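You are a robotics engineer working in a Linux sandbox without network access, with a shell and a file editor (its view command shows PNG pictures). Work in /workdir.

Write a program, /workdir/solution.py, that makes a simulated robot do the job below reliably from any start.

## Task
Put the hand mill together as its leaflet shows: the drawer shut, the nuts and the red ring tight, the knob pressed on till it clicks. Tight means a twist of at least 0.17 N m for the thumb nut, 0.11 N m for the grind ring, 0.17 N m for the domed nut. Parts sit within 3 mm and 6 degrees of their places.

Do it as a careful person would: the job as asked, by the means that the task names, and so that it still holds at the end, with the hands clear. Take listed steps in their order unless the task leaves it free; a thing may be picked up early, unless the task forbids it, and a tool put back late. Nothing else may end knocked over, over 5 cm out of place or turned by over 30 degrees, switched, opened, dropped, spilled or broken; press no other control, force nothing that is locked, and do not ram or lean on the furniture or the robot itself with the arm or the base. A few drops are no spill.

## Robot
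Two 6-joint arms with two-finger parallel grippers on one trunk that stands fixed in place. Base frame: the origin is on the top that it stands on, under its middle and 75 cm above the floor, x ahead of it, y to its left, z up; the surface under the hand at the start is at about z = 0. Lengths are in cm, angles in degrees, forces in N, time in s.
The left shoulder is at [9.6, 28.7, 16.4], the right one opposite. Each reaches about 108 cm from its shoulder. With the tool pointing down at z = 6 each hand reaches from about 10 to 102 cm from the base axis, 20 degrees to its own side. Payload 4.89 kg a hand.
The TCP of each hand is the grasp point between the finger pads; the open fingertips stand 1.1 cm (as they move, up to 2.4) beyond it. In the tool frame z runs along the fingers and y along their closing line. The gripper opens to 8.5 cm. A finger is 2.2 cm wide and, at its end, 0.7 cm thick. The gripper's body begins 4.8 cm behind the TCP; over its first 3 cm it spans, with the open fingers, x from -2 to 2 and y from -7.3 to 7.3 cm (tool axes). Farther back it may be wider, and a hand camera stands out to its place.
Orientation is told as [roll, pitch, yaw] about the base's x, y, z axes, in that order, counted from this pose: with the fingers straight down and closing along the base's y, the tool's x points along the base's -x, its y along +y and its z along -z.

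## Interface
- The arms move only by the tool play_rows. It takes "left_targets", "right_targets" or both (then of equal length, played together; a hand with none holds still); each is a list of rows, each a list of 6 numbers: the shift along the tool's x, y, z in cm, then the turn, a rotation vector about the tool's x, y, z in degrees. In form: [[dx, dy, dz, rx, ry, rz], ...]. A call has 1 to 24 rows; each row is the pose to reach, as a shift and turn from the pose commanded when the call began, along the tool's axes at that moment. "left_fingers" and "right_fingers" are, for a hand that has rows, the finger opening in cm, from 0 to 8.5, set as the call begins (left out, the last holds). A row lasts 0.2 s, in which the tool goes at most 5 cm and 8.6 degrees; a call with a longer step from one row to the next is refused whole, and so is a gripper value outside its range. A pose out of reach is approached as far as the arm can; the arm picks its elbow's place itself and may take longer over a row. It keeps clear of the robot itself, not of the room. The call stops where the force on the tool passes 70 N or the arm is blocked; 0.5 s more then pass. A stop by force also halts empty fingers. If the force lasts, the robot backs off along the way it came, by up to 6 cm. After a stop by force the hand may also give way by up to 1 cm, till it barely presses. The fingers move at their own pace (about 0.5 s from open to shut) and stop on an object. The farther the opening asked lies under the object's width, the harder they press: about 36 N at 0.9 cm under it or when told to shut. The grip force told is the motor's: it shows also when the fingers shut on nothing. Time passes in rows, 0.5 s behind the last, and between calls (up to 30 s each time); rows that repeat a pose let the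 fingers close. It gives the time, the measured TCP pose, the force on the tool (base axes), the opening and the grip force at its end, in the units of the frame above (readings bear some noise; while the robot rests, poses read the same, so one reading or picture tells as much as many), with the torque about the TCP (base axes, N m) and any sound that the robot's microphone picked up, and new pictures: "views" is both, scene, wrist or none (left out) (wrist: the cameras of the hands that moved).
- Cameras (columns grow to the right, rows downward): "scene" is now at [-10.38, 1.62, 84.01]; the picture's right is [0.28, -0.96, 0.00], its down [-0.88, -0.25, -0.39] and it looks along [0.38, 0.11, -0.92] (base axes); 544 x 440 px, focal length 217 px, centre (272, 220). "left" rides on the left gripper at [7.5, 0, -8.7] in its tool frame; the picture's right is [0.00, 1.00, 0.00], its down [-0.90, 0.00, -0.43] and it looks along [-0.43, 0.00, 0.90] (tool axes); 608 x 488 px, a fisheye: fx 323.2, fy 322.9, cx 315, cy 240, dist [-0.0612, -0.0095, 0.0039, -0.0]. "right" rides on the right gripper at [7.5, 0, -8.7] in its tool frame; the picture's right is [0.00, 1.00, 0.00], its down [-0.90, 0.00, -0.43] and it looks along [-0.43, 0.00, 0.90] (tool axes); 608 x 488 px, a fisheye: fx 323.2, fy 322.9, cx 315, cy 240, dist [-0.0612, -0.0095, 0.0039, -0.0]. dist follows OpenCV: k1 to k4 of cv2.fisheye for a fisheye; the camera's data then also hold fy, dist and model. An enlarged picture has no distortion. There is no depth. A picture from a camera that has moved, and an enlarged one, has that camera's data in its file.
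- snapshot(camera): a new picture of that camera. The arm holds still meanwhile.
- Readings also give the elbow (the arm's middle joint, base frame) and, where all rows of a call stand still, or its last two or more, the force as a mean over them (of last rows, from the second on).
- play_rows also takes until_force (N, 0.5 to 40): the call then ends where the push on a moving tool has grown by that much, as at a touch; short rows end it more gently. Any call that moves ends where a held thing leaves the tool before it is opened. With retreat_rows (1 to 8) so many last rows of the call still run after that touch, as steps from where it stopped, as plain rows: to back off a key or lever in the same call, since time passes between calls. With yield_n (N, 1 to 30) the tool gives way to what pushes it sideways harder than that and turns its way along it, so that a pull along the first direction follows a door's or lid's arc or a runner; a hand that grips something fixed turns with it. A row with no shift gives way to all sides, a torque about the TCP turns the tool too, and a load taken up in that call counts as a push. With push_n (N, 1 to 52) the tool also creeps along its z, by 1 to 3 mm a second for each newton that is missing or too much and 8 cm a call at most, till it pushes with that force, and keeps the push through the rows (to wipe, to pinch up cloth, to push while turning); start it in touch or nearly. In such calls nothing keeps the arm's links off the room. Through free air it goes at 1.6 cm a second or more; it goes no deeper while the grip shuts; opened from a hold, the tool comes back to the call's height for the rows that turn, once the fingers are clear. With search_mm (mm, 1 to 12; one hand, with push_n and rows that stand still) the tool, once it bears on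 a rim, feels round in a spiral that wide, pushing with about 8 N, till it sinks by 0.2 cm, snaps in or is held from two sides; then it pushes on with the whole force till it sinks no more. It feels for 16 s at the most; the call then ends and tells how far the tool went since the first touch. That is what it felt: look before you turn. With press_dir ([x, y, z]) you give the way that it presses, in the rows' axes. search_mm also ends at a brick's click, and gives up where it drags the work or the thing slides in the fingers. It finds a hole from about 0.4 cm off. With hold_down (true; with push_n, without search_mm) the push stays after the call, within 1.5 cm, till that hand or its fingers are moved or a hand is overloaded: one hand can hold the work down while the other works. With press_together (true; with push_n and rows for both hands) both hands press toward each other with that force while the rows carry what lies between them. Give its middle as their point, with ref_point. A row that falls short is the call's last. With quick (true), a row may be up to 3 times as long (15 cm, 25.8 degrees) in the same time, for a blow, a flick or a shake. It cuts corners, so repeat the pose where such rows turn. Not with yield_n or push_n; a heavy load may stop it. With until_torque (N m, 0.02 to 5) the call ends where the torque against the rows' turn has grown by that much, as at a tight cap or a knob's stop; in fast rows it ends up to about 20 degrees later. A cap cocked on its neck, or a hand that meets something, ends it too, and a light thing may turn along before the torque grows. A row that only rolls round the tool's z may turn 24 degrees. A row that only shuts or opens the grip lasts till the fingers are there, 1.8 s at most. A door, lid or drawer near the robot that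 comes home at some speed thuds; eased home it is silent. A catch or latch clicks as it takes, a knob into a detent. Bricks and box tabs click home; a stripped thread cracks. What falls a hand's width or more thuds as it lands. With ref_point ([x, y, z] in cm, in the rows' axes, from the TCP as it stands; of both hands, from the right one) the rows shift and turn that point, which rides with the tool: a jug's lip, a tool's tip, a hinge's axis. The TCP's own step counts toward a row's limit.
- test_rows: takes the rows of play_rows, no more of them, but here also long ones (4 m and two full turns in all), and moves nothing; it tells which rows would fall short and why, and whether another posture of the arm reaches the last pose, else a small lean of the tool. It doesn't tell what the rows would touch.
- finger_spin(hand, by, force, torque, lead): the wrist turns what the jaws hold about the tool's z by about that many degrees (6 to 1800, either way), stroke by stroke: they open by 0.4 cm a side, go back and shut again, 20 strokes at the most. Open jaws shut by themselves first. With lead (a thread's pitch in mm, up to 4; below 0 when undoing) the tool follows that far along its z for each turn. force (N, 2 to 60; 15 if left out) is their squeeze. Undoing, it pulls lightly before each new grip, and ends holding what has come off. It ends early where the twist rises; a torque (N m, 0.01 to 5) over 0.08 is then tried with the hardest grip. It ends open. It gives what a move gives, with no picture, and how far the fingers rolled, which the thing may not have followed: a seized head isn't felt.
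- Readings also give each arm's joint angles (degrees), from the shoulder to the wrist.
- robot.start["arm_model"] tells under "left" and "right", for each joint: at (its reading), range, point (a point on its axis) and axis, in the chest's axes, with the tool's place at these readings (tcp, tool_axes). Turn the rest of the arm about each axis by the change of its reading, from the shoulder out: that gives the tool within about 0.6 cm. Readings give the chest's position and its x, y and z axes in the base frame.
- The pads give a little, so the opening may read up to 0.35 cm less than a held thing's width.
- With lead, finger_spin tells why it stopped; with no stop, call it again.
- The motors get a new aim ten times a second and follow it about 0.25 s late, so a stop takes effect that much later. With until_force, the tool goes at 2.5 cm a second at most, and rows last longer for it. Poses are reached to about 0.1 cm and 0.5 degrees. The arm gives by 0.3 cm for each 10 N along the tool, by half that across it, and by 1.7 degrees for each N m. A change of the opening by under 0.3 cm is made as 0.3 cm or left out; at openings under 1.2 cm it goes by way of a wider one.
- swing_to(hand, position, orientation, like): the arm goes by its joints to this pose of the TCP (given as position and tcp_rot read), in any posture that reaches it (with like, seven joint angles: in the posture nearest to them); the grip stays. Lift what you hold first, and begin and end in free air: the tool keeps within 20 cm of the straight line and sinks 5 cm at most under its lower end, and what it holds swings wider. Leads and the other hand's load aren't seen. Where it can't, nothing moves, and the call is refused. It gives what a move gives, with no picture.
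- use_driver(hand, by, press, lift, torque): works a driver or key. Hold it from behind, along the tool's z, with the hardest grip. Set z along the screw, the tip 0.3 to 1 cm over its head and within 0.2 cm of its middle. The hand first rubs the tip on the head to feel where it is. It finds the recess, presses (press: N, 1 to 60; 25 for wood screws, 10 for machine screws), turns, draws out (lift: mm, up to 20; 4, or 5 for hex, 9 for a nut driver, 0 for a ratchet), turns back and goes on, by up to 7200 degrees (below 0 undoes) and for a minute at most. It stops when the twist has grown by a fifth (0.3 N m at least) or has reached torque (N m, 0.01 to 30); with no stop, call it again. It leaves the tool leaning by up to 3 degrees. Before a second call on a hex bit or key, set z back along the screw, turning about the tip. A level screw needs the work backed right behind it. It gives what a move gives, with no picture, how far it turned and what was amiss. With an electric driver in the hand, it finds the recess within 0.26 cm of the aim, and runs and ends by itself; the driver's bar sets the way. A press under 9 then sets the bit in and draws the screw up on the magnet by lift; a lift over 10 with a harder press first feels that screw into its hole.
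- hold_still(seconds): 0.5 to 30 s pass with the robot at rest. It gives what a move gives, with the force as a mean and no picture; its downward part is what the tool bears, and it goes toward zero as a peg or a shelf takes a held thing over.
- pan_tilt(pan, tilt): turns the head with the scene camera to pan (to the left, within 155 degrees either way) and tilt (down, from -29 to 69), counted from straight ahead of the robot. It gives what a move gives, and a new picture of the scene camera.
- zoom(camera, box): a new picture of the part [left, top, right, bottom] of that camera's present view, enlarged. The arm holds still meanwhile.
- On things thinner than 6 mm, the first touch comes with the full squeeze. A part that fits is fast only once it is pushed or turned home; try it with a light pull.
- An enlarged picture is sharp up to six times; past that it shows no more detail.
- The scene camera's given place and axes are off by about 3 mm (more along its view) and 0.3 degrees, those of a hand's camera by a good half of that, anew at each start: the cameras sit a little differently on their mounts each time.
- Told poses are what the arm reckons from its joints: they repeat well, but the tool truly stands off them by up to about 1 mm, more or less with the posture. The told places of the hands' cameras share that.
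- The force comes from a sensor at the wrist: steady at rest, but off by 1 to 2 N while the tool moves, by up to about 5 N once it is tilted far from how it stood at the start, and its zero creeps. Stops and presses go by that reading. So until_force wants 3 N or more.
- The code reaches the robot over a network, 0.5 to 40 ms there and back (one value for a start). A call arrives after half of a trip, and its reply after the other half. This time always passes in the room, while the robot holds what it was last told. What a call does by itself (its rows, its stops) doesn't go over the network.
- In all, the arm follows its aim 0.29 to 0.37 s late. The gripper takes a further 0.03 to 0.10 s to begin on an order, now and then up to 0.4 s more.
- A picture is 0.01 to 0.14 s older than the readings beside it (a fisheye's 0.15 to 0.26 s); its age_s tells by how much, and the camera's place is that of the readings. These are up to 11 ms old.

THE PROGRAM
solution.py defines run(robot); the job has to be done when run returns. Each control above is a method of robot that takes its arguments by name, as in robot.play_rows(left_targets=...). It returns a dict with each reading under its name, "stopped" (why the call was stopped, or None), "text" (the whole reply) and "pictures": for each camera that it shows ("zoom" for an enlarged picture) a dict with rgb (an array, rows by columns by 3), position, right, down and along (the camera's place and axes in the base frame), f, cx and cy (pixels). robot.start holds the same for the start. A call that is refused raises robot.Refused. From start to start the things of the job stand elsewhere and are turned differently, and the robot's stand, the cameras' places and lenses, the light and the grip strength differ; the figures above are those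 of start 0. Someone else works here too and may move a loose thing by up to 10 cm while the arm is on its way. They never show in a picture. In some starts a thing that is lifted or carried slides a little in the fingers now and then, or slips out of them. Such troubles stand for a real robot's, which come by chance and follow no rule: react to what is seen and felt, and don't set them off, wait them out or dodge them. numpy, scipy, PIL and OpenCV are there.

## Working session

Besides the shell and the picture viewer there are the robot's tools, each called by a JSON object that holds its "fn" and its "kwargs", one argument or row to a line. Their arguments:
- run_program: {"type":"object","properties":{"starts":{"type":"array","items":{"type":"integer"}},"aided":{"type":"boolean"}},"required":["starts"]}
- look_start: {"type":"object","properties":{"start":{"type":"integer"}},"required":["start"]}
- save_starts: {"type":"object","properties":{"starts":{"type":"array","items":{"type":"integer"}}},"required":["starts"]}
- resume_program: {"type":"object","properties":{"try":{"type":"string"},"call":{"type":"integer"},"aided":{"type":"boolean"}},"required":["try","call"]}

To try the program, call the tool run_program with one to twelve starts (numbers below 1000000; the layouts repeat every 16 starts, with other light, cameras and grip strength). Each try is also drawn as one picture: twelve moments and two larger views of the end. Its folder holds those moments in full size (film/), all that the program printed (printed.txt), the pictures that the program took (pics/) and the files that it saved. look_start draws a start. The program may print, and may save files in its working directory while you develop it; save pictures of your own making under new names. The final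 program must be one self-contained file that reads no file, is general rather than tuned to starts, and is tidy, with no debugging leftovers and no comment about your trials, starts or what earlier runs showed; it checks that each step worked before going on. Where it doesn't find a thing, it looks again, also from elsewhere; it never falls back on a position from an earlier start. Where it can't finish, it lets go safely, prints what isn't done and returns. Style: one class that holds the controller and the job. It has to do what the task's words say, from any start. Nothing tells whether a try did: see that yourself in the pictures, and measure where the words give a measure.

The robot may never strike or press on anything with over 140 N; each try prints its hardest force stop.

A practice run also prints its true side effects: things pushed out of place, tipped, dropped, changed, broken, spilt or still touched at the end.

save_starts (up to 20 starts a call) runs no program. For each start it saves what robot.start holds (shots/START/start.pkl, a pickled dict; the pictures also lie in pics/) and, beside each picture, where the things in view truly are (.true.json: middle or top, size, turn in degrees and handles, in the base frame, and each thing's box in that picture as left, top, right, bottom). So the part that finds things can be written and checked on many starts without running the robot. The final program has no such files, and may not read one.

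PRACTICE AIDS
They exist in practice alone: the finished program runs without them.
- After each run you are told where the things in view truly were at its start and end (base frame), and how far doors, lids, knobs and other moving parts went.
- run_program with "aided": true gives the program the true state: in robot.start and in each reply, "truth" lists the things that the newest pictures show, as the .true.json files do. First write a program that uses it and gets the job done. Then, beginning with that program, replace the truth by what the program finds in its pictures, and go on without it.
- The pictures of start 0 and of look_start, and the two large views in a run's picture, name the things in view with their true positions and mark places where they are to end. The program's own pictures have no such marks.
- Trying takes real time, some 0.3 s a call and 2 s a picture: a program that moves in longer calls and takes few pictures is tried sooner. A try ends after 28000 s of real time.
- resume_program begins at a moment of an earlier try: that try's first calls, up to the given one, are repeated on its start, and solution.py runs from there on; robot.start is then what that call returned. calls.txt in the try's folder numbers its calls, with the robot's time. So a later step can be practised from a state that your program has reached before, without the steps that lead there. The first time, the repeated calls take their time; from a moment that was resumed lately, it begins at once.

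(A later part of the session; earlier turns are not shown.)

```bash
cd /workdir; cat src/40_grip*; cat src/05_things.py | sed -n 60,217p
```

```text
    # ---------------------------------------------------------------- taking hold
    def station(self, hand, poses, width, opening, obstacles, others, limit):
        """The best of these tool poses to come straight down to, and its cost, if that is under the limit.
        The open hand has to clear the obstacles, and the fingers should not shut on the others."""
        joints = joints_for(hand, poses)
        costs = np.nan_to_num(strain(joints) + np.abs(joints[:, 5] - self.joints(hand)[5]) / 900, nan=np.inf)
        order = [k for k in np.argsort(costs) if costs[k] < limit]
        shut = frame((0, 0, fingertip(width) - fingertip(opening)))
        best, arm = None, self.parked[OTHER[hand]].balls
        rooms = self.room(hand, joints_for(hand, poses[order] @ shut), opening, obstacles, None, arm)
        for k, room in zip(order, rooms):
            if room > 0.11 and costs[k] < limit:
                above = [shifted(poses[k], up * Z) for up in (0.6, 1.3, 2.2, 3.5, 5, 6.5, 8, 10, 12.5)]
                room = self.room(hand, joints_for(hand, above), opening, obstacles, None, arm).min()
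                beside = self.room(hand, joints[[k]], width, others)[0]
                cost = costs[k] + 4 * max(0.45 - room, 0) + 10 * max(0.1 - beside, 0)
                if room > 0.11 and cost < limit:
                    best, limit = poses[k], cost
        return best, np.inf if best is None else limit

    def plan(self, thing, goals, steepest=180, hands=HANDS, worst=MAKESHIFT):
        """A grip that serves both to take the thing and to set it down at one of the goals, or None."""
        starts, options = thing.pose @ likenesses(thing.kind), []
        for grip in grips_of(thing.kind):
            if abs(grip.lean) <= steepest and grip.cost < worst:
                ends = [(poses @ grip.pose) for poses in (starts, goals)]
                ends = [poses[poses[:, 2, 2] < (-0.45 if grip.cost < MAKESHIFT else -0.05)] for poses in ends]
                ends = [poses[(placed(poses, gripper_balls(round(grip.width, 1))[::3]) @ [0, 0, 1, -1]).min(1) > 0.1]
                        for poses in ends]
                if all(len(poses) for poses in ends):
                    slant = sum(angle(poses[:, :3, 2], -Z).min() for poses in ends)
                    options.append((grip.cost + slant / 70 + self.whim(), grip, ends))
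        obstacles = self.obstacles(), self.obstacles([thing.name])
        distaste = {hand: crossing(hand, thing.pose[:3, 3]) + 2 * self.whim() for hand in hands}
        best, lowest = None, np.inf
        for least, grip, ends in sorted(options, key=lambda option: option[0]):
            for hand, play in itertools.product(hands, (1.5, 0.7)):
                cost, found = least + (play < 1) * 0.7 + distaste[hand], {}
                openings = min(grip.width + play, 8.5), min(grip.width + 0.7, 8.5)
                for end in (0, 1) if len(starts) < len(goals) else (1, 0):
                    if cost < lowest:
                        found[end], more = self.station(hand, ends[end], grip.width, openings[end], obstacles[end],
                                                        obstacles[1], lowest - cost)
                        cost += more
                if cost < lowest:
                    best, lowest = Record(hand=hand, grip=grip, take=found[0], put=found[1], opening=openings[0]), cost
            if least > lowest - 0.4:
                break
        return best

    def take(self, thing, plan):
        """Picks the thing up after a last look at it."""
        hand, grip = plan.hand, plan.grip
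        self.park(OTHER[hand])
        self.travel(hand, shifted(plan.take, 6.5 * Z), plan.opening)
        view = self.picture(hand, carry(thing.pose, thing.form.corners))
        give = (0.3, 0.3, 0.02, 0.1, 0.1, 0 if thing.kind in BANDS else 2)
        pose, share = self.fit(thing.form, thing.pose, [view], give, (0.3, 0.15, 0.08, 0.06), self.screens(thing.name))
        self.trace("last look", thing, [view], pose, share)
        goal, thing.pose = pose @ inverse(thing.pose) @ plan.take, pose
        trouble = "is not where it was"
        if share > 0.25:
            self.glide(hand, shifted(goal, (min(thing.form.size, 2.0) + 1.0) * Z), 0.5, until_force=9)
            trouble = "was met too early"
            if not (self.glide(hand, goal, 0.4, until_force=9) and gap(self.tool(hand), goal)[0] > 0.25):
                self.set_fingers(hand, 0)
                off = abs(self.opening(hand) - grip.width + 0.05)
                trouble = "was missed" if off > min(0.35, grip.width / 2) else None
        if trouble:
            self.forget(thing)
            raise RuntimeError(f"the {thing.name} {trouble}")
        thing.grip, thing.pinch, thing.width = inverse(grip.pose), grip.point, self.opening(hand)
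        thing.home = goal @ thing.grip
        thing.grip[:3, 3] += (carry(inverse(self.tool(hand)) @ goal, carry(thing.grip, grip.point))
                              - carry(thing.grip, grip.point)) * [1, 0, 1]
        self.load[hand], thing.fitted = thing, False
        self.lift(hand)

    def lift(self, hand):
        """Takes what the hand has gripped straight up, as far as there is room."""
        thing = self.load[hand]
        heights = (1.5, 2.7) if thing.name == "case" else (1.5, 2.7, 4, 5.2, 6.5)
        shaft = [shifted(self.aim[hand], up * Z) for up in heights]
        room = self.room(hand, joints_for(hand, shaft, slack=4), thing.width, self.obstacles(), self.carried(hand),
                         self.body(OTHER[hand]))
        top = shaft[np.cumprod(room > min(room[0], 0.3) - 0.1).sum() - 1]
        self.way_out[hand] = top[:3, 3]
        if self.play(hand, [*line(self.aim[hand], shaft[0], 0.5), *line(shaft[0], top, 1.5), top]):
            raise RuntimeError(f"the {thing.name} did not come up")
        self.check_hold(hand)

    def holds(self, hand):
        return self.load[hand] is not None and self.opening(hand) > self.load[hand].width / 2

    def check_hold(self, hand):
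        """Looks how the thing sits in the fingers."""
        thing = self.load[hand]
        view = self.picture(hand, carry(self.tool(hand) @ thing.grip, thing.form.corners))
        pose, share = self.fit_load(thing, view)
        self.trace("in hand", thing, [view], pose, share, view.tool @ thing.grip, view.tool)
        least = 0.5 if thing.kind in ("drawer", "bridge", "crank") else 0.2
        if share < least or self.opening(hand) < thing.width - 0.3:
            raise RuntimeError(f"the {thing.name} has slipped")
        thing.grip = inverse(view.tool) @ pose

    def fit_load(self, thing, view):
        """The pose of a held thing, which may have slid or swung between the pads, and the share of its edges seen."""
        form, start, axes, large = thing.form, view.tool @ thing.grip, view.tool[:3, :3], thing.form.size > 3
        give = (0.2, 0.02, 0.05, 0.1, 3 if large else 0.3, 0 if thing.kind in BANDS else 0.5)
        if thing.kind in ("case", "drawer"):
            give = (0.2, 0.1, 0.1, 3, 3, 2)
        pose, share = self.fit(form, start, [view], give, (0.3, 0.2, 0.1, 0.06, 0.05), (), axes, thing.pinch)
        swings = range(-14, 15, 2) if large else [0]
        poses = [turned(start, swing * axes[:, 1], carry(start, thing.pinch)) for swing in swings]
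        slides = grid_round((0, 0), (0.6, 0.4 * large), 0.08) @ axes.T[[0, 2, 1]]
        rough, = self.likeliest(form, poses, [view], (), 0.03, slides)
        slid = self.fit(form, rough, [view], give, (0.1, 0.06, 0.05), (), axes, thing.pinch)
        return slid if slid[1] > share + 0.1 else (pose, share)

    def let_go(self, hand, play=0.7):
        thing = self.load[hand]
        thing.pose, thing.grip, self.load[hand] = self.tool(hand) @ thing.grip, None, None
        self.set_fingers(hand, self.opening(hand) + play)

    def lower(self, hand, goal):
        """Takes the held part down through the goal till it meets something. Returns how far it stays above it."""
        thing = self.load[hand]
        for force in (4, 5, 6):
            self.glide(hand, shifted(goal, -0.9 * Z) @ inverse(thing.grip), 0.2, until_force=force)
            self.call("hold_still", seconds=0.5)
            if not self.holds(hand):
                raise RuntimeError(f"the {thing.name} has slipped")
            left = (self.tool(hand) @ thing.grip)[2, 3] - goal[2, 3]
            self.brief(hand, f"lowered {thing.name} {left:.2f}")
            if left < 0.2:
                break
        return left

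    def set_down(self, hand, pose):
        """Sets the hand's load on the table at about this pose, lets go and draws back, out of its way if it tips."""
        self.travel(hand, shifted(pose, 1.5 * Z) @ inverse(self.load[hand].grip))
        self.lower(hand, pose)
        self.let_go(hand)
        if 30 < tilt_of(pose) < 80:
            self.nudge(hand, -4 * self.aim[hand][:3, 2], 1.0)
        self.nudge(hand, 6 * Z, 1.5)
        self.way_out[hand] = None

    # ---------------------------------------------------------------- setting parts aside
    def standing(self, without):
        """The ground plan of the mast and of all else that stands on the table, as points."""
        points = np.vstack([self.obstacles(without).data, MAST[0, :3] + 6 * heading(np.arange(0, 360, 15))])
        return np.unique((points[points[:, 2] < 15] * [1, 1, 0] / 0.7).round(), axis=0) * 0.7

    def work_places(self, step):
        """Points of the table within easy reach, clear of the arms' shoulders."""
        places = grid_round((self.foot() - 18, self.things["board"].pose[1, 3] + 18), (18, 32), step)
        return places[(np.linalg.norm(places[:, None, :2] - BASES[:, :2], axis=-1).min(1) > 30) & (places[:, 0] > 15)]

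    def free_places(self, thing, count):
        """Five handy places for a part, spread over so many of the best."""
        places = self.work_places(2.0)
        free = np.minimum(cKDTree(self.standing([thing.name])).query(places)[0], bay_gaps(self.bay, places).min(0))
        costs = (np.linalg.norm(places - thing.pose[:3, 3], axis=1) / 12 + np.abs(places[:, 0] - 35) / 8
                 - 2 * np.minimum(free - thing.form.size, 4))
        return thinned(places[np.argsort(costs)[:count]], 5)[0]

    def plan_aside(self, thing):
        """A plan that sets a part upright on a free, handy place. As a step toward that it may lay the part
        on its side, or just carry it there as it lies."""
        tilted = tilt_of(thing.pose) > 5
        places = self.free_places(thing, 25 if tilted else 12)

        def goals(tilts, places=places, yaws=range(0, 360, 20)):
            return np.array([resting(thing.kind, *way) for way in itertools.product(tilts, yaws, places)])

        def righting(thing):
            axes = [Y] if thing.kind in BANDS else [X, -X, Y, -Y]
            tilts = (91.8,) if thing.kind == "spindle" else (0, 20) if thing.kind in BANDS else (0, 20, 45, 62)
            plans = (self.plan(thing, goals(np.unique(np.multiply(tilt, axes), axis=0)), worst=np.inf)
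                     for tilt in (tilts if tilted else tilts[:1]))
            return next(filter(None, plans), None)
        if (plan := righting(thing)) or not tilted:
            return plan
        if thing.kind in BANDS and tilt_of(thing.pose) > 70:
            for place, yaw in itertools.product(places, range(0, 360, 45)):
                side = goals([90 * Y], [place], [yaw])
                if (plan := self.plan(thing, side)) and righting(new_thing(thing.name, side[0])):
                    return plan
        tilt = tilt_of(thing.pose) * Y if thing.kind in BANDS else turn_of(thing.pose)
        return self.plan(thing, goals([tilt]), worst=np.inf)

    def shift(self, thing, plan):
        """Carries a thing to another place on the table, and sees how it has come to stand."""
        self.say("shift", thing.name, plan.hand, plan.grip.lean, show(plan.take), show(plan.put))
        self.take(thing, plan)
        self.set_down(plan.hand, plan.put @ inverse(plan.grip.pose))
        if thing.name == "case":
            self.find_mill(plan.hand, self.aim[plan.hand], carry(thing.pose, DECK * Z))
        else:
            self.forget(thing)
            self.find(thing.name, [thing.pose])

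    def ready(self, name, planner):
        """The part, and the planner's plan for it. A part that lies tilted or awkwardly is first set aside."""
        for _ in range(5):
            thing = self.located(name)
            self.survey_neighbour(thing)
            if plan := planner(thing):
                return thing, plan
            if not (plan := self.plan_aside(thing)):
                self.forget(thing)
                raise RuntimeError(f"there is no way to take the {name}")
            self.shift(thing, plan)
        raise RuntimeError(f"there is no way to bring the {name} to the mill")

}
# Where the fingers hold a round part: the height, and the width there.
BANDS = {"spindle": (9.3, 1.0), "cone": (0.45, 2.75), "burr": (0.9, 4.2), "hopper": (3.7, 7.8), "nut": (0.9, 2.2),
         "ring": (0.7, 3.4), "spring": (0.6, 1.5), "collar": (0.42, 2.2), "dome": (0.9, 2.35), "knob": (2.0, 2.75)}
# The parts in the leaflet's order: where each sits along the case's x, the height of its seat, how far above
# the seat it may come to rest when it is put on, and the height of the tip or hole that it has to find.
PLACES = {"spindle": (0, 5.4, 0, BUSHING), "cone": (0, 6.6, 0.5, SPINDLE_TIP), "burr": (0, 6.6, 0.1, SPINDLE_TIP),
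          "hopper": (0, 7.6, 0, SPINDLE_TIP), "bridge": (0, POST_TOP, 0, SPINDLE_TIP),
          "first nut": (POST, 12.6, 0.6, POST_TIP), "second nut": (-POST, 12.6, 0.6, POST_TIP),
          "ring": (0, 12.7, 0.4, SPINDLE_TIP), "spring": (0, 14.1, 0, SPINDLE_TIP),
          "collar": (0, 15.25, 0, SPINDLE_TIP), "crank": (0, 16.25, 0.05, SPINDLE_TIP),
          "dome": (0, 17.0, 0.6, SPINDLE_TIP), "knob": (CRANK_ARM, 17.0, 0, 18.4)}
DRAWER_SHUT = frame((0, -0.28, FLOOR))
# The pitch of each thread, and the twist in N m that counts as tight.
THREADS = {"nut": (0.1, 0.17), "ring": (0.15, 0.11), "dome": (0.1, 0.17)}
MAKESHIFT = 2.0
REVERSIBLE = ("spring", "collar")
# The parts in the order of search, the most striking first, with the agreement of edges to be expected of each.
CLARITY = {"spindle": 0.5, "drawer": 1.6, "hopper": 1.5, "ring": 1.0, "bridge": 0.9, "crank": 0.7, "burr": 1.3,
           "knob": 0.55, "first nut": 0.7, "second nut": 0.7, "collar": 1.2, "cone": 0.9, "dome": 0.55, "spring": 0.75}

# Colours against the table's: the logs of red / green, green / blue and brightness, then how much each varies.
PAINTS = {"walnut": (0.35, 0.27, -0.7, 0.09, 0.1, 0.6), "beech": (0.25, 0.4, -0.1, 0.08, 0.1, 0.5),
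          "brass": (0.26, 0.9, -0.3, 0.14, 0.3, 0.8), "red": (0.9, 0.06, -0.4, 0.28, 0.16, 0.7),
          "copper": (0.55, 0.42, -0.7, 0.18, 0.22, 1.0), "paper": (0.03, 0.05, 0.7, 0.09, 0.1, 0.35),
          "ivory": (0.04, 0.08, 0.2, 0.08, 0.09, 0.5), "white": (0.02, 0.03, 0.45, 0.08, 0.08, 0.5),
          "steel": (0.02, 0.03, 0.1, 0.14, 0.18, 0.7), "black": (0.02, 0, -1.1, 0.12, 0.12, 0.55)}


@functools.cache
def sides_of(kind):
    """The tilts, other than upright and upside down, at which a round part rests on a side of its outline."""
    corners = SHAPES[kind].corners
    outline = ConvexHull(corners[np.abs(corners[:, 1]) < 1e-6][:, [0, 2]])
    return {round(angle(-row[:2], (0, 1))) for row in outline.equations} - {0, 180}


@functools.cache
def tilts_of(kind):
    """The ways a thing may lie, as rotation vectors, the usual one first. A round part may also lean on something."""
    if kind in BANDS and kind != "spindle":
        leans = [tilt for tilt in (20, 40, 62, 140) if all(abs(tilt - side) > 9 for side in sides_of(kind))]
        return [(tilt, 0, 0) for tilt in (0, 180, *sides_of(kind), *leans) if tilt <= 90 or kind not in REVERSIBLE]
    tilts = {"leaflet": [-60 * Y], "spindle": [91.8 * X], "bridge": np.outer((0, 92, 175), X),
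             "crank": [0 * X, 90 * X, -90 * X, 180 * unit([1, 0, 0.09])]}
    return [tuple(tilt) for tilt in tilts.get(kind, [0 * X])]


def resting(kind, tilt, yaw=0, place=(0, 0, 0)):
    """The pose with this tilt and yaw in which a thing lies on the place."""
    form, pose = SHAPES[kind], frame(turn=yaw * Z) @ frame(turn=tilt)
    return shifted(pose, np.subtract(place, [*carry(pose, form.middle)[:2], carry(pose, form.corners)[:, 2].min()]))


@functools.cache
def probes_of(kind, tilt=None):
    """Where to test colours: points of the skin with their normals and paints, then points just round the thing.
    Without a tilt they serve for any way that it may lie."""
    form, pose, random = SHAPES[kind], resting(kind, tilt or 0 * Z), np.random.default_rng(0)
    points, normals = carry(pose, form.skin[:, :3]), form.skin[:, 3:6] @ pose[:3, :3].T
    weights = form.skin[:, 6] * (distance(form, pose, points + 0.05 * normals) > 0)
    weights *= normals[:, 2] > (-0.7 if tilt else -2)
    for paint in set(form.paints):
        weights[form.paints == paint] /= weights[form.paints == paint].sum() ** 0.3 + 1e-9
    picks = random.choice(len(points), 70, p=weights / weights.sum())
    cloud, away, axes = carry(pose, form.cloud), min(0.9 + 0.06 * form.size, 1.5), slice(2 if tilt else 3)
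    halo = random.choice(cloud, 4000)
    ways = heading(random.uniform(0, 360, 4000)) if tilt else unit(random.normal(size=(4000, 3)))
    outer = np.argsort(-cKDTree(cloud[:, axes]).query((halo + away * ways)[:, axes])[0])[:40 if tilt else 60]
    halo, ways = (halo + away * ways)[outer], np.tile(Z, (len(outer), 1)) if tilt else ways[outer]
    paints = [list(PAINTS).index(paint) for paint in [*form.paints[picks], *form.paints[[0] * len(halo)]]]
    return Record(points=carry(inverse(pose), np.vstack([points[picks], halo])),
                  normals=np.vstack([normals[picks], ways]) @ pose[:3, :3],
                  paints=np.array(paints), on=np.arange(len(paints)) < len(picks))


def bay_gaps(poses, points):
    """For each pose of the case: how far each point is from the case, and from the drawer's lane before it."""
    x, y, _ = np.moveaxis((points - poses[..., None, :3, 3]) @ poses[..., :3, :3], -1, 0)
    return np.array([np.maximum(abs(x), abs(y)) - 6.4, np.maximum(abs(x) - 4.5, abs(y + 12.5) - 6.1)])


def kind_of(name):
    return name.split()[-1]


def new_thing(name, pose):
    """grip: its pose in the tool's axes while it is held; fitted: whether it sits on the mill."""
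    return Record(name=name, kind=kind_of(name), form=SHAPES[kind_of(name)], pose=pose, grip=None, fitted=False)


def tilt_of(pose):
    return angle(pose[:3, 2], Z)


def tidied(kind, pose):
    """The same pose of a round part, with its x axis level and, if it is alike at both ends, its z axis upward."""
    if kind not in BANDS:
        return pose
    axis, middle = pose[:3, 2] * (-1 if kind in REVERSIBLE and pose[2, 2] < 0 else 1), SHAPES[kind].middle
    across = unit(np.cross(Z, axis) + 1e-9 * X)
    return frame(carry(pose, middle), np.column_stack([across, np.cross(axis, across), axis])) @ frame(-middle)


@functools.cache
def load_balls(kind):
    points, radius = thinned(SHAPES[kind].cloud, 70 if SHAPES[kind].size > 3 else 30)
    return np.column_stack([points, np.full(len(points), radius / 2)])


def likenesses(kind):
    """The turns that leave a part as it was."""
    turns = [frame(turn=yaw * Z) for yaw in range(0, 360, 15 if kind in BANDS else 180 if kind == "bridge" else 360)]
    return np.array(turns)


def pinches_of(kind):
    """Where a part may be pinched: the point between the pads, the turns of the hand there, the width, and a cost.
    Pinches that cost MAKESHIFT or more only serve to set the part aside."""
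    along, across, round_about = (np.outer(yaws, Z) for yaws in ((0, 180), (90, 270), range(0, 360, 30)))
    if kind == "spindle":
        return [(z * Z, along[:1], 1.0, cost) for z, cost in ((9.3, 0), (6.5, 0), (4.3, MAKESHIFT), (2.4, MAKESHIFT))]
    if kind in BANDS:
        (height, width), middle = BANDS[kind], SHAPES[kind].middle
        return [(height * Z, along[:1], width, 0), (middle, [90 * X, -90 * X], 2 * middle[2], MAKESHIFT + 1)]
    if kind == "case":
        return [((x, 0, 10.2), across, 1.18, 0) for x in (-POST, POST)]
    if kind == "drawer":
        return [((-4.32, -2.8, 2.8), across, 0.38, 0), ((4.32, -2.8, 2.8), across, 0.38, 0),
                ((0, 4.68, 2.8), along, 0.35, MAKESHIFT), ((0, -4.56, 2.8), along, 0.58, MAKESHIFT),
                ((0, -6.3, 2.02), across, 1.58, MAKESHIFT + 1)]
    if kind == "bridge":
        return [*(((x, 0, 0.4), along, 2.4, 0.1 * abs(x)) for x in (0, 2.9, -2.9)),
                *(((x, 0, 0.4), along, 2.4, MAKESHIFT) for x in (4.8, -4.8)),
                (1.2 * Z, round_about, 1.75, MAKESHIFT + 1.5)]
    return [*(((x, 0, 0.4), along, 1.16, 0.1 * (x - 2.6)) for x in (2.6, 4.0, 5.2)),
            *(((x, 0, z), round_about, width, MAKESHIFT)
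              for x, z, width in ((0, 0.4, 2.0), (CRANK_ARM, 0.4, 1.6), (CRANK_ARM, 1.6, 0.6)))]


@functools.cache
def grips_of(kind):
    """The ways to hold a part: each pinch with the tool leant, set deeper or set aside, and what that costs."""
    grips = []
    for (point, turns, width, cost), lean, depth, aside in itertools.product(
            pinches_of(kind), range(-180, 180, 15), (1.3, 0.9, 0.65, 0.45, 0.2, 0.05), (0, -0.55, 0.55)):
        steep = abs(lean) > 45 and (kind not in BANDS or cost > MAKESHIFT)
        if aside and not lean % 180 or steep and depth not in (0.9, 0.45):
            continue
        for turn in turns:
            pose = frame(point, turn) @ hand_pose(0 * Z, 0, lean) @ frame((-aside, 0, depth - fingertip(width)))
            balls = placed(pose, gripper_balls(round(width, 1)))
            if kind in BANDS or (distance(SHAPES[kind], np.eye(4), balls[:, :3]) > balls[:, 3] - 0.12).all():
                more = (1.3 - depth) + abs(aside) / 2 + MAKESHIFT * steep
                grips.append(Record(point=np.array(point), width=width, lean=lean, pose=pose, cost=cost + more))
    return grips
```

```bash
cd /workdir; cat src/30_survey*; cat src/60_job.py
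```

```text
    # ---------------------------------------------------------------- the survey of the table
    def foot(self):
        """The x at which the leaflet stands on the table."""
        leaflet = self.things["leaflet"]
        return carry(leaflet.pose, leaflet.form.corners)[:, 0].min()

    def fence(self):
        """Walls to keep off: the room's, the row in which the leaflets stand, and a lid over the neighbour's work.
        The last two give way where a part has been seen."""
        foot = self.foot()
        places = np.vstack([carry(thing.pose, thing.form.corners)
                            for name, thing in self.things.items() if name != "leaflet"])
        self.right_edge = min(self.right_edge, self.things["board"].pose[1, 3] - 17, places[:, 1].min() - 5)
        ys = np.arange(-70.0, 110)
        ys = ys[(np.abs(ys - self.things["leaflet"].pose[1, 3]) > 21)
                & (np.abs(ys - places[places[:, 0] > foot - 0.5 - self.failures, 1:2]) > 10).all(0)]
        self.walls = np.array([(foot + 0.55 * z, y, z) for y in ys for z in range(28)]
                              + [(foot + 20, y, z) for y in range(-60, 100, 3) for z in range(0, 90, 3)]
                              + [(x, -54, z) for x in range(-20, 80, 3) for z in range(0, 90, 3)]
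                              + [(foot - back, self.right_edge - y, 12.5) for back in range(5, 36) for y in range(14)])
        self.walls = self.walls[np.linalg.norm(self.walls - SHOULDER, axis=1) > 24]

    def overview(self, pan, tilt):
        """Whole pictures of the head and of both parked hands."""
        for hand in HANDS:
            self.park(hand)
        self.lens["scene"] = self.view_of("scene", self.call("pan_tilt", pan=pan, tilt=tilt)["pictures"]["scene"])
        return [self.lens["scene"], *(self.picture(hand) for hand in HANDS)]

    def find_workplace(self):
        """Finds the case, the board and the leaflet, and checks both hands' cameras on the case."""
        areas = {"case": ((32, 15), (34, 45)), "board": ((32, 0), (34, 45)), "leaflet": ((62, 15), (18, 30))}
        views = []
        for pan, tilt in ((15, 66), (40, 55), (-10, 55)):
            views += self.overview(pan, tilt)
            self.things = {}
            for name, (middle, span) in areas.items():
                if poses := self.candidates(name, views, [middle], span):
                    self.things[name] = new_thing(name, poses[0])
                    self.trace("wide", self.things[name], views, poses[0], 0)
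            if set(areas) <= set(self.things):
                self.fence()
                for hand in HANDS:
                    self.calibrate(hand)
                pose = self.things["case"].pose
                self.move_case(max(pose, pose @ frame(turn=180 * Z), key=self.openness))
                return
        raise RuntimeError(f"not found: {', '.join(set(areas) - set(self.things))}")

    def inspect(self, name, guess):
        """Looks at the guess closely from two sides, and from more while it is in doubt how the thing lies."""
        form, views, found = SHAPES[kind_of(name)], [], None
        while len(views) < 4 and (len(views) < 2 or found.credit > 0.36 and (found.lead < 0.16 or found.credit < 0.48)):
            hands = [views[0].camera] if views else HANDS
            view = self.look(carry(guess, form.corners), 21 + form.size, [name], views, hands)
            if view is None:
                break
            views.append(view)
            if len(views) > 1:
                found = self.recognise(name, views, guess)
                self.judge(name, views, guess, found)
        return found

    def find(self, name, guesses):
        """Inspects the guesses till one of them clearly is the thing, or takes the best that is good enough.
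        Places where it clearly was not come last."""
        best, empty = None, self.empty.setdefault(name, [])
        for guess in sorted(guesses, key=lambda guess: sum(gap(guess, other)[0] < 1.2 for other in empty))[:4]:
            found = self.inspect(name, guess)
            if not found or found.credit < 0.25:
                empty.append(guess)
            elif found.credit > (best.credit if best else 0.42):
                best = found
                if best.credit > 0.5:
                    break
        if best:
            self.things[name] = new_thing(name, best.pose)
            self.fence()

    def spindle_stand(self, views):
        """Where the spindle stands in the board. That also tells which way the board lies."""
        board = self.things["board"]
        give, reaches = (1, 1, 0.02, 0.05, 0.05, 3), (1.2, 0.8, 0.5, 0.3, 0.2)
        pose, _ = self.fit(board.form, board.pose, views, give, reaches, self.screens("board"))
        poses = [flat(pose), flat(pose) @ frame(turn=180 * Z)]
        scores = [self.agreement(SHAPES["spindle"], pose @ SPINDLE_STAND, views, self.screens("spindle"), 0.1,
                                 grid_round((0, 0), 0.5, 0.1)).max() for pose in poses]
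        self.say("stands", show(pose), np.array(scores))
        board.pose = poses[np.argmax(scores)]
        return board.pose @ SPINDLE_STAND

    def search_table(self):
        """Searches the whole workplace for all parts that are not known, if need be from two sides."""
        corner, span = np.array([self.foot(), self.things["board"].pose[1, 3]]), (14.5, 16)
        middles = corner + [(-37.5, -9), (-8.5, -9), (-8.5, 22.5), (-8.5, 54), (-37.5, 54), (-37.5, 22.5)]
        others = [[self.lens["scene"]] for _ in middles]
        for _ in range(2):
            if set(CLARITY) <= set(self.things):
                return
            views = []
            for middle, earlier in zip(middles, others):
                if view := self.look(grid_round(middle, span, 4.8) + Z, 36, others=earlier):
                    views.append(view)
                    earlier[:] = [view]
            self.keep("tiles", views)
            if "spindle" not in self.things:
                self.find("spindle", [self.spindle_stand(views)])
            for name in CLARITY:
                if name not in self.things:
                    self.find(name, self.candidates(name, views, middles, np.add(span, 4)))

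    def forget(self, thing):
        """Notes that a thing is no longer sure to be where it was."""
        self.last_seen[thing.name] = thing.pose[:2, 3]
        if thing.name != "case":
            del self.things[thing.name]

    def look_round(self, points, near, without=()):
        """Pictures of the points from three sides."""
        views = []
        for _ in range(3):
            views += filter(None, [self.look(points, near, without, views)])
        return views

    def carve(self, places, views):
        """Points of the unknown things on these places: columns, as high as every view has edges all round them."""
        space = places[:, None] + np.outer(np.arange(0.7, 12, 0.7), Z)
        filled, looks = np.ones(space.shape[:2], bool), 0
        for view in views:
            grey = np.log(view.rgb.mean(-1, dtype=np.float32) + 8)
            edges = np.abs(cv2.GaussianBlur(grey, (0, 0), 1.2) - cv2.GaussianBlur(grey, (0, 0), 2.3))
            edges = (edges > 6 * np.median(edges)) * cv2.resize(self.open_map(view, None, None), grey.shape[::-1])
            scale = view.f[0] / np.linalg.norm(view.pose[:3, 3] - places.mean(0))
            near = cv2.distanceTransform(1 - edges, cv2.DIST_L2, 3) < 2.8 * scale
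            depth = cv2.distanceTransform(near.astype(np.uint8), cv2.DIST_L2, 3) / scale
            seen = self.in_sight(view, space.reshape(-1, 3), []).reshape(filled.shape)
            filled, looks = filled & (~seen | (sample(depth, project(view, space)) > 2.3)), looks + seen
        return space[np.logical_and.accumulate(filled & (looks > 1), 1)]

    def survey_neighbour(self, thing):
        """If the part has strayed to the neighbour's work, looks what stands there."""
        edge = self.things["board"].pose[1, 3] - 17
        if thing.pose[1, 3] < edge:
            places = grid_round((self.foot() - 18, edge - 9), (16, 10), 0.7)
            self.clutter = self.carve(places, self.look_round(places[::23] + 3 * Z, 36))
            self.keep("clutter", [], clutter=self.clutter)

    def search_seat(self, name, place):
        """Looks whether the part is in its stand still, or has fallen into its place on the mill."""
        stand = self.things["board"].pose @ SPINDLE_STAND
        if name == "spindle" and np.linalg.norm(stand[:2, 3] - place) < 2:
            self.find(name, [stand])
        if name in PLACES and np.linalg.norm((self.things["case"].pose @ self.seats(name)[0])[:2, 3] - place) < 4:
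            self.sits(name, 0.52)

    def search_round(self, name, place):
        """Searches round the place, where a large part may also have come to lean on others."""
        views = self.look_round(grid_round(place, 14.5, 4.8) + Z, 36)
        self.keep("round " + name, views, name=name, middle=place, truth=getattr(self, "truth", None))
        guesses = self.candidates(name, views, [place], 18.5)
        if SHAPES[kind_of(name)].size > 3:
            for score, pose in self.tumbled(name, views, (*place, 7), (14, 14, 7))[:1]:
                self.say("tumbled", name, show(pose), score / CLARITY[name], self.nearest_truth(kind_of(name), pose))
                guesses.insert(0 if score > 0.45 * CLARITY[name] else 2, pose)
        self.find(name, guesses)

    def search_deck(self, name, place):
        """Looks whether the part has fallen onto the case, if that is near the place."""
        case = self.things["case"].pose
        if np.linalg.norm(case[:2, 3] - place) < 25:
            views = self.look_round(carry(case, grid_round((0, 0), 6.5, 3.2) + DECK * Z), 25, ["case"])
            self.find(name, self.candidates(name, views, [case[:2, 3]], 8, "case"))

    def located(self, name):
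        """The part; if it is not known, it is searched for, first where it was last seen."""
        for search in (self.search_seat, self.search_round, self.search_deck):
            if name not in self.things and name in self.last_seen:
                search(name, self.last_seen[name])
        if name not in self.things:
            self.search_table()
        if name not in self.things:
            raise RuntimeError(f"the {name} is nowhere to be seen")
        return self.things[name]

    # ---------------------------------------------------------------- a place for the mill
    def blockers(self, poses):
        """For each loose part: whether it is in the way of the case at these poses, or of the drawer's lane."""
        moved, blockers = np.abs(poses - self.things["case"].pose).max((1, 2)) > 0, {}
        for name in filter(self.things.__contains__, CLARITY):
            thing = self.things[name]
            beside, before = bay_gaps(poses, carry(thing.pose, load_balls(thing.kind)[:, :3])).min(-1)
            blockers[name] = moved & (beside < 1.3) | (before < 1.0) & (name != "drawer")
        return blockers

    def case_spots(self):
        """Poses in which the case could be worked on, the handiest first; as a rule that is where it stands."""
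        case = self.things["case"].pose
        poses = np.array([case, *(frame(place, (yaw_of(case) + yaw) * Z)
                                  for place in self.work_places(1.5) for yaw in range(0, 360, 15))])
        fixed = self.standing(["case", *CLARITY])
        beside, before = np.hstack([bay_gaps(part, fixed).min(-1) for part in np.array_split(poses, 50)])
        changes = np.linalg.norm((poses - case)[:, :2, [0, 3]], axis=1) @ (0.8, 1 / 30)
        costs = (np.linalg.norm(poses[:, :2, 3] - (36, 8), axis=1) / 6 + changes + sum(self.blockers(poses).values())
                 - np.minimum(beside, 4) / 4 - np.minimum(before, 3) / 4)
        costs[0], beside[0] = -np.inf, np.inf
        shoulders = np.linalg.norm(poses[:, None, :2, 3] - BASES[:, :2], axis=-1).min(1)
        costs[(beside < 1.3) | (before < 0.7) | (shoulders < 26)] = np.inf
        while costs.min() < np.inf:
            best = costs.argmin()
            yield poses[best] if best else case
            costs[np.abs(poses - poses[best])[:, :2, [0, 3]].max(1) @ (8, 1) < 4.5] = np.inf

    def imagine(self, thing, plan):
        """Supposes that the plan, if there is one, has been carried out."""
        if plan:
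            thing.pose = plan.put @ inverse(plan.grip.pose)
        return plan

    def hitches(self):
        """Goes through the job in thought, and names each step for which there would be no room."""
        if not (self.pushing_hand() and self.choose_crank_yaw()):
            yield from ("drawer", "dome")
        for name in filter(self.things.__contains__, ["drawer", *PLACES]):
            thing, planner = self.things[name], self.plan_drawer if name == "drawer" else self.plan_seat
            if not planner(thing):
                if not (self.imagine(thing, self.plan_aside(thing)) and (tilt_of(thing.pose) > 5 or planner(thing))):
                    yield name
            thing.pose = self.bay @ (DRAWER_SHUT if name == "drawer" else self.seats(name)[0])
            if thing.kind in THREADS and not self.screwing_hands(name):
                yield name

    def rehearse(self, pose, most):
        """The moves that clear the way and bring the case to the pose, and how many hitches would remain."""
        real, self.things = self.things, {name: Record(**vars(thing)) for name, thing in self.things.items()}
        self.bay, case = pose, self.things["case"]
        moves = [(name, self.imagine(self.things[name], self.plan_aside(self.things[name])))
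                 for name, blocks in self.blockers(pose[None]).items() if blocks[0]]
        if pose is not case.pose:
            moves.append(("case", self.imagine(case, self.plan(case, pose[None], 0))))
        hitches = list(itertools.islice(self.hitches(), most)) if all(plan for _, plan in moves) else [None] * most
        self.say("spot", show(pose), [(name, bool(plan)) for name, plan in moves], hitches[:3])
        self.things, self.bay = real, None
        return moves, len(hitches)

    def make_room(self):
        """Finds a place for the mill with room for every step, and moves what has to be moved for that."""
        for name in ("drawer", *self.last_seen):
            self.located(name)
        best, fewest = None, 4
        for pose in itertools.islice(self.case_spots(), 14):
            moves, hitches = self.rehearse(pose, fewest)
            if hitches < fewest:
                best, fewest = moves, hitches
            if not fewest:
                break
        if best is None:
            raise RuntimeError("there is no room to work on the mill")
        for name, plan in best:
            self.shift(self.things[name], plan)
        self.bay = self.things["case"].pose
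        if best:
            self.search_table()

    def regain_mill(self):
        """Finds the mill again after it has been moved."""
        views, case = self.overview(15, 66), self.things["case"]
        mill = {name: self.things.pop(name) for name in self.fitted()}
        poses = self.candidates("case", views, [self.last_seen["case"]], 14)
        self.things.update(mill)
        for pose in poses[:1]:
            self.move_case(frame(pose[:3, 3], (yaw_of(case.pose) + wrap(yaw_of(pose) - yaw_of(case.pose), 90)) * Z))
        if not (views := self.look_round(carry(case.pose, case.form.corners), 31, ["case"])):
            raise RuntimeError("the mill cannot be seen")
        self.fit_case(views, 0)
        del self.last_seen["case"]

    # ---------------------------------------------------------------- the job
    def recover(self):
        """Backs both hands out of the work, and sets down what they still hold."""
        for hand in HANDS:
            thing, self.aim[hand] = self.load[hand], self.tool(hand)
            if thing:
                self.set_fingers(hand, 0)
            if thing and not self.holds(hand):
                self.let_go(hand)
                self.forget(thing)
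            elif not thing and self.way_out[hand] is not None:
                self.set_fingers(hand, self.opening(hand) + 0.8)
            self.back_out(hand)
        for hand, thing in self.load.items():
            if thing:
                self.set_down(hand, thing.home)
                self.forget(thing)
        if "case" in self.last_seen:
            self.regain_mill()

    def attempt(self, step, *arguments):
        """Does a step, recovering from what goes wrong and trying again. Returns the last trouble if it never works."""
        trouble = None
        for self.failures in range(7):
            try:
                if trouble:
                    self.recover()
                step(*arguments)
                return None
            except (RuntimeError, self.robot.Refused) as error:
                trouble = error
                print(f"trying again: {trouble}")
        return trouble

    def build(self):
        steps = [
            ("find the workplace", self.find_workplace),
            ("find the parts", self.search_table),
            ("make room", self.make_room),
            ("put the drawer in", self.insert_drawer),
            ("shut the drawer", self.shut_drawer),
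            *((f"put the {name} in", self.put_on, name) for name in ("spindle", "cone", "burr", "hopper", "bridge")),
            *((f"screw the {name} tight", self.fasten, name) for name in ("first nut", "second nut", "ring")),
            *((f"put the {name} on", self.put_on, name) for name in ("spring", "collar")),
            ("put the crank on", self.fit_crank),
            ("screw the domed nut tight", self.fasten_dome),
            ("press the knob on", self.press_knob),
            ("set the crank along the bridge", self.turn_crank),
            ("see that the drawer is shut", self.shut_drawer)]
        for number, (_, *step) in enumerate(steps):
            if self.skip(number, steps[number][0]): continue
            if trouble := self.attempt(*step):
                print(f"Stopped because {trouble}. Not done: {'; '.join(step[0] for step in steps[number:])}.")
                self.attempt(self.recover)
                break
        else:
            print("The hand mill is put together.")
        for hand in HANDS:
            self.attempt(self.park, hand)
```

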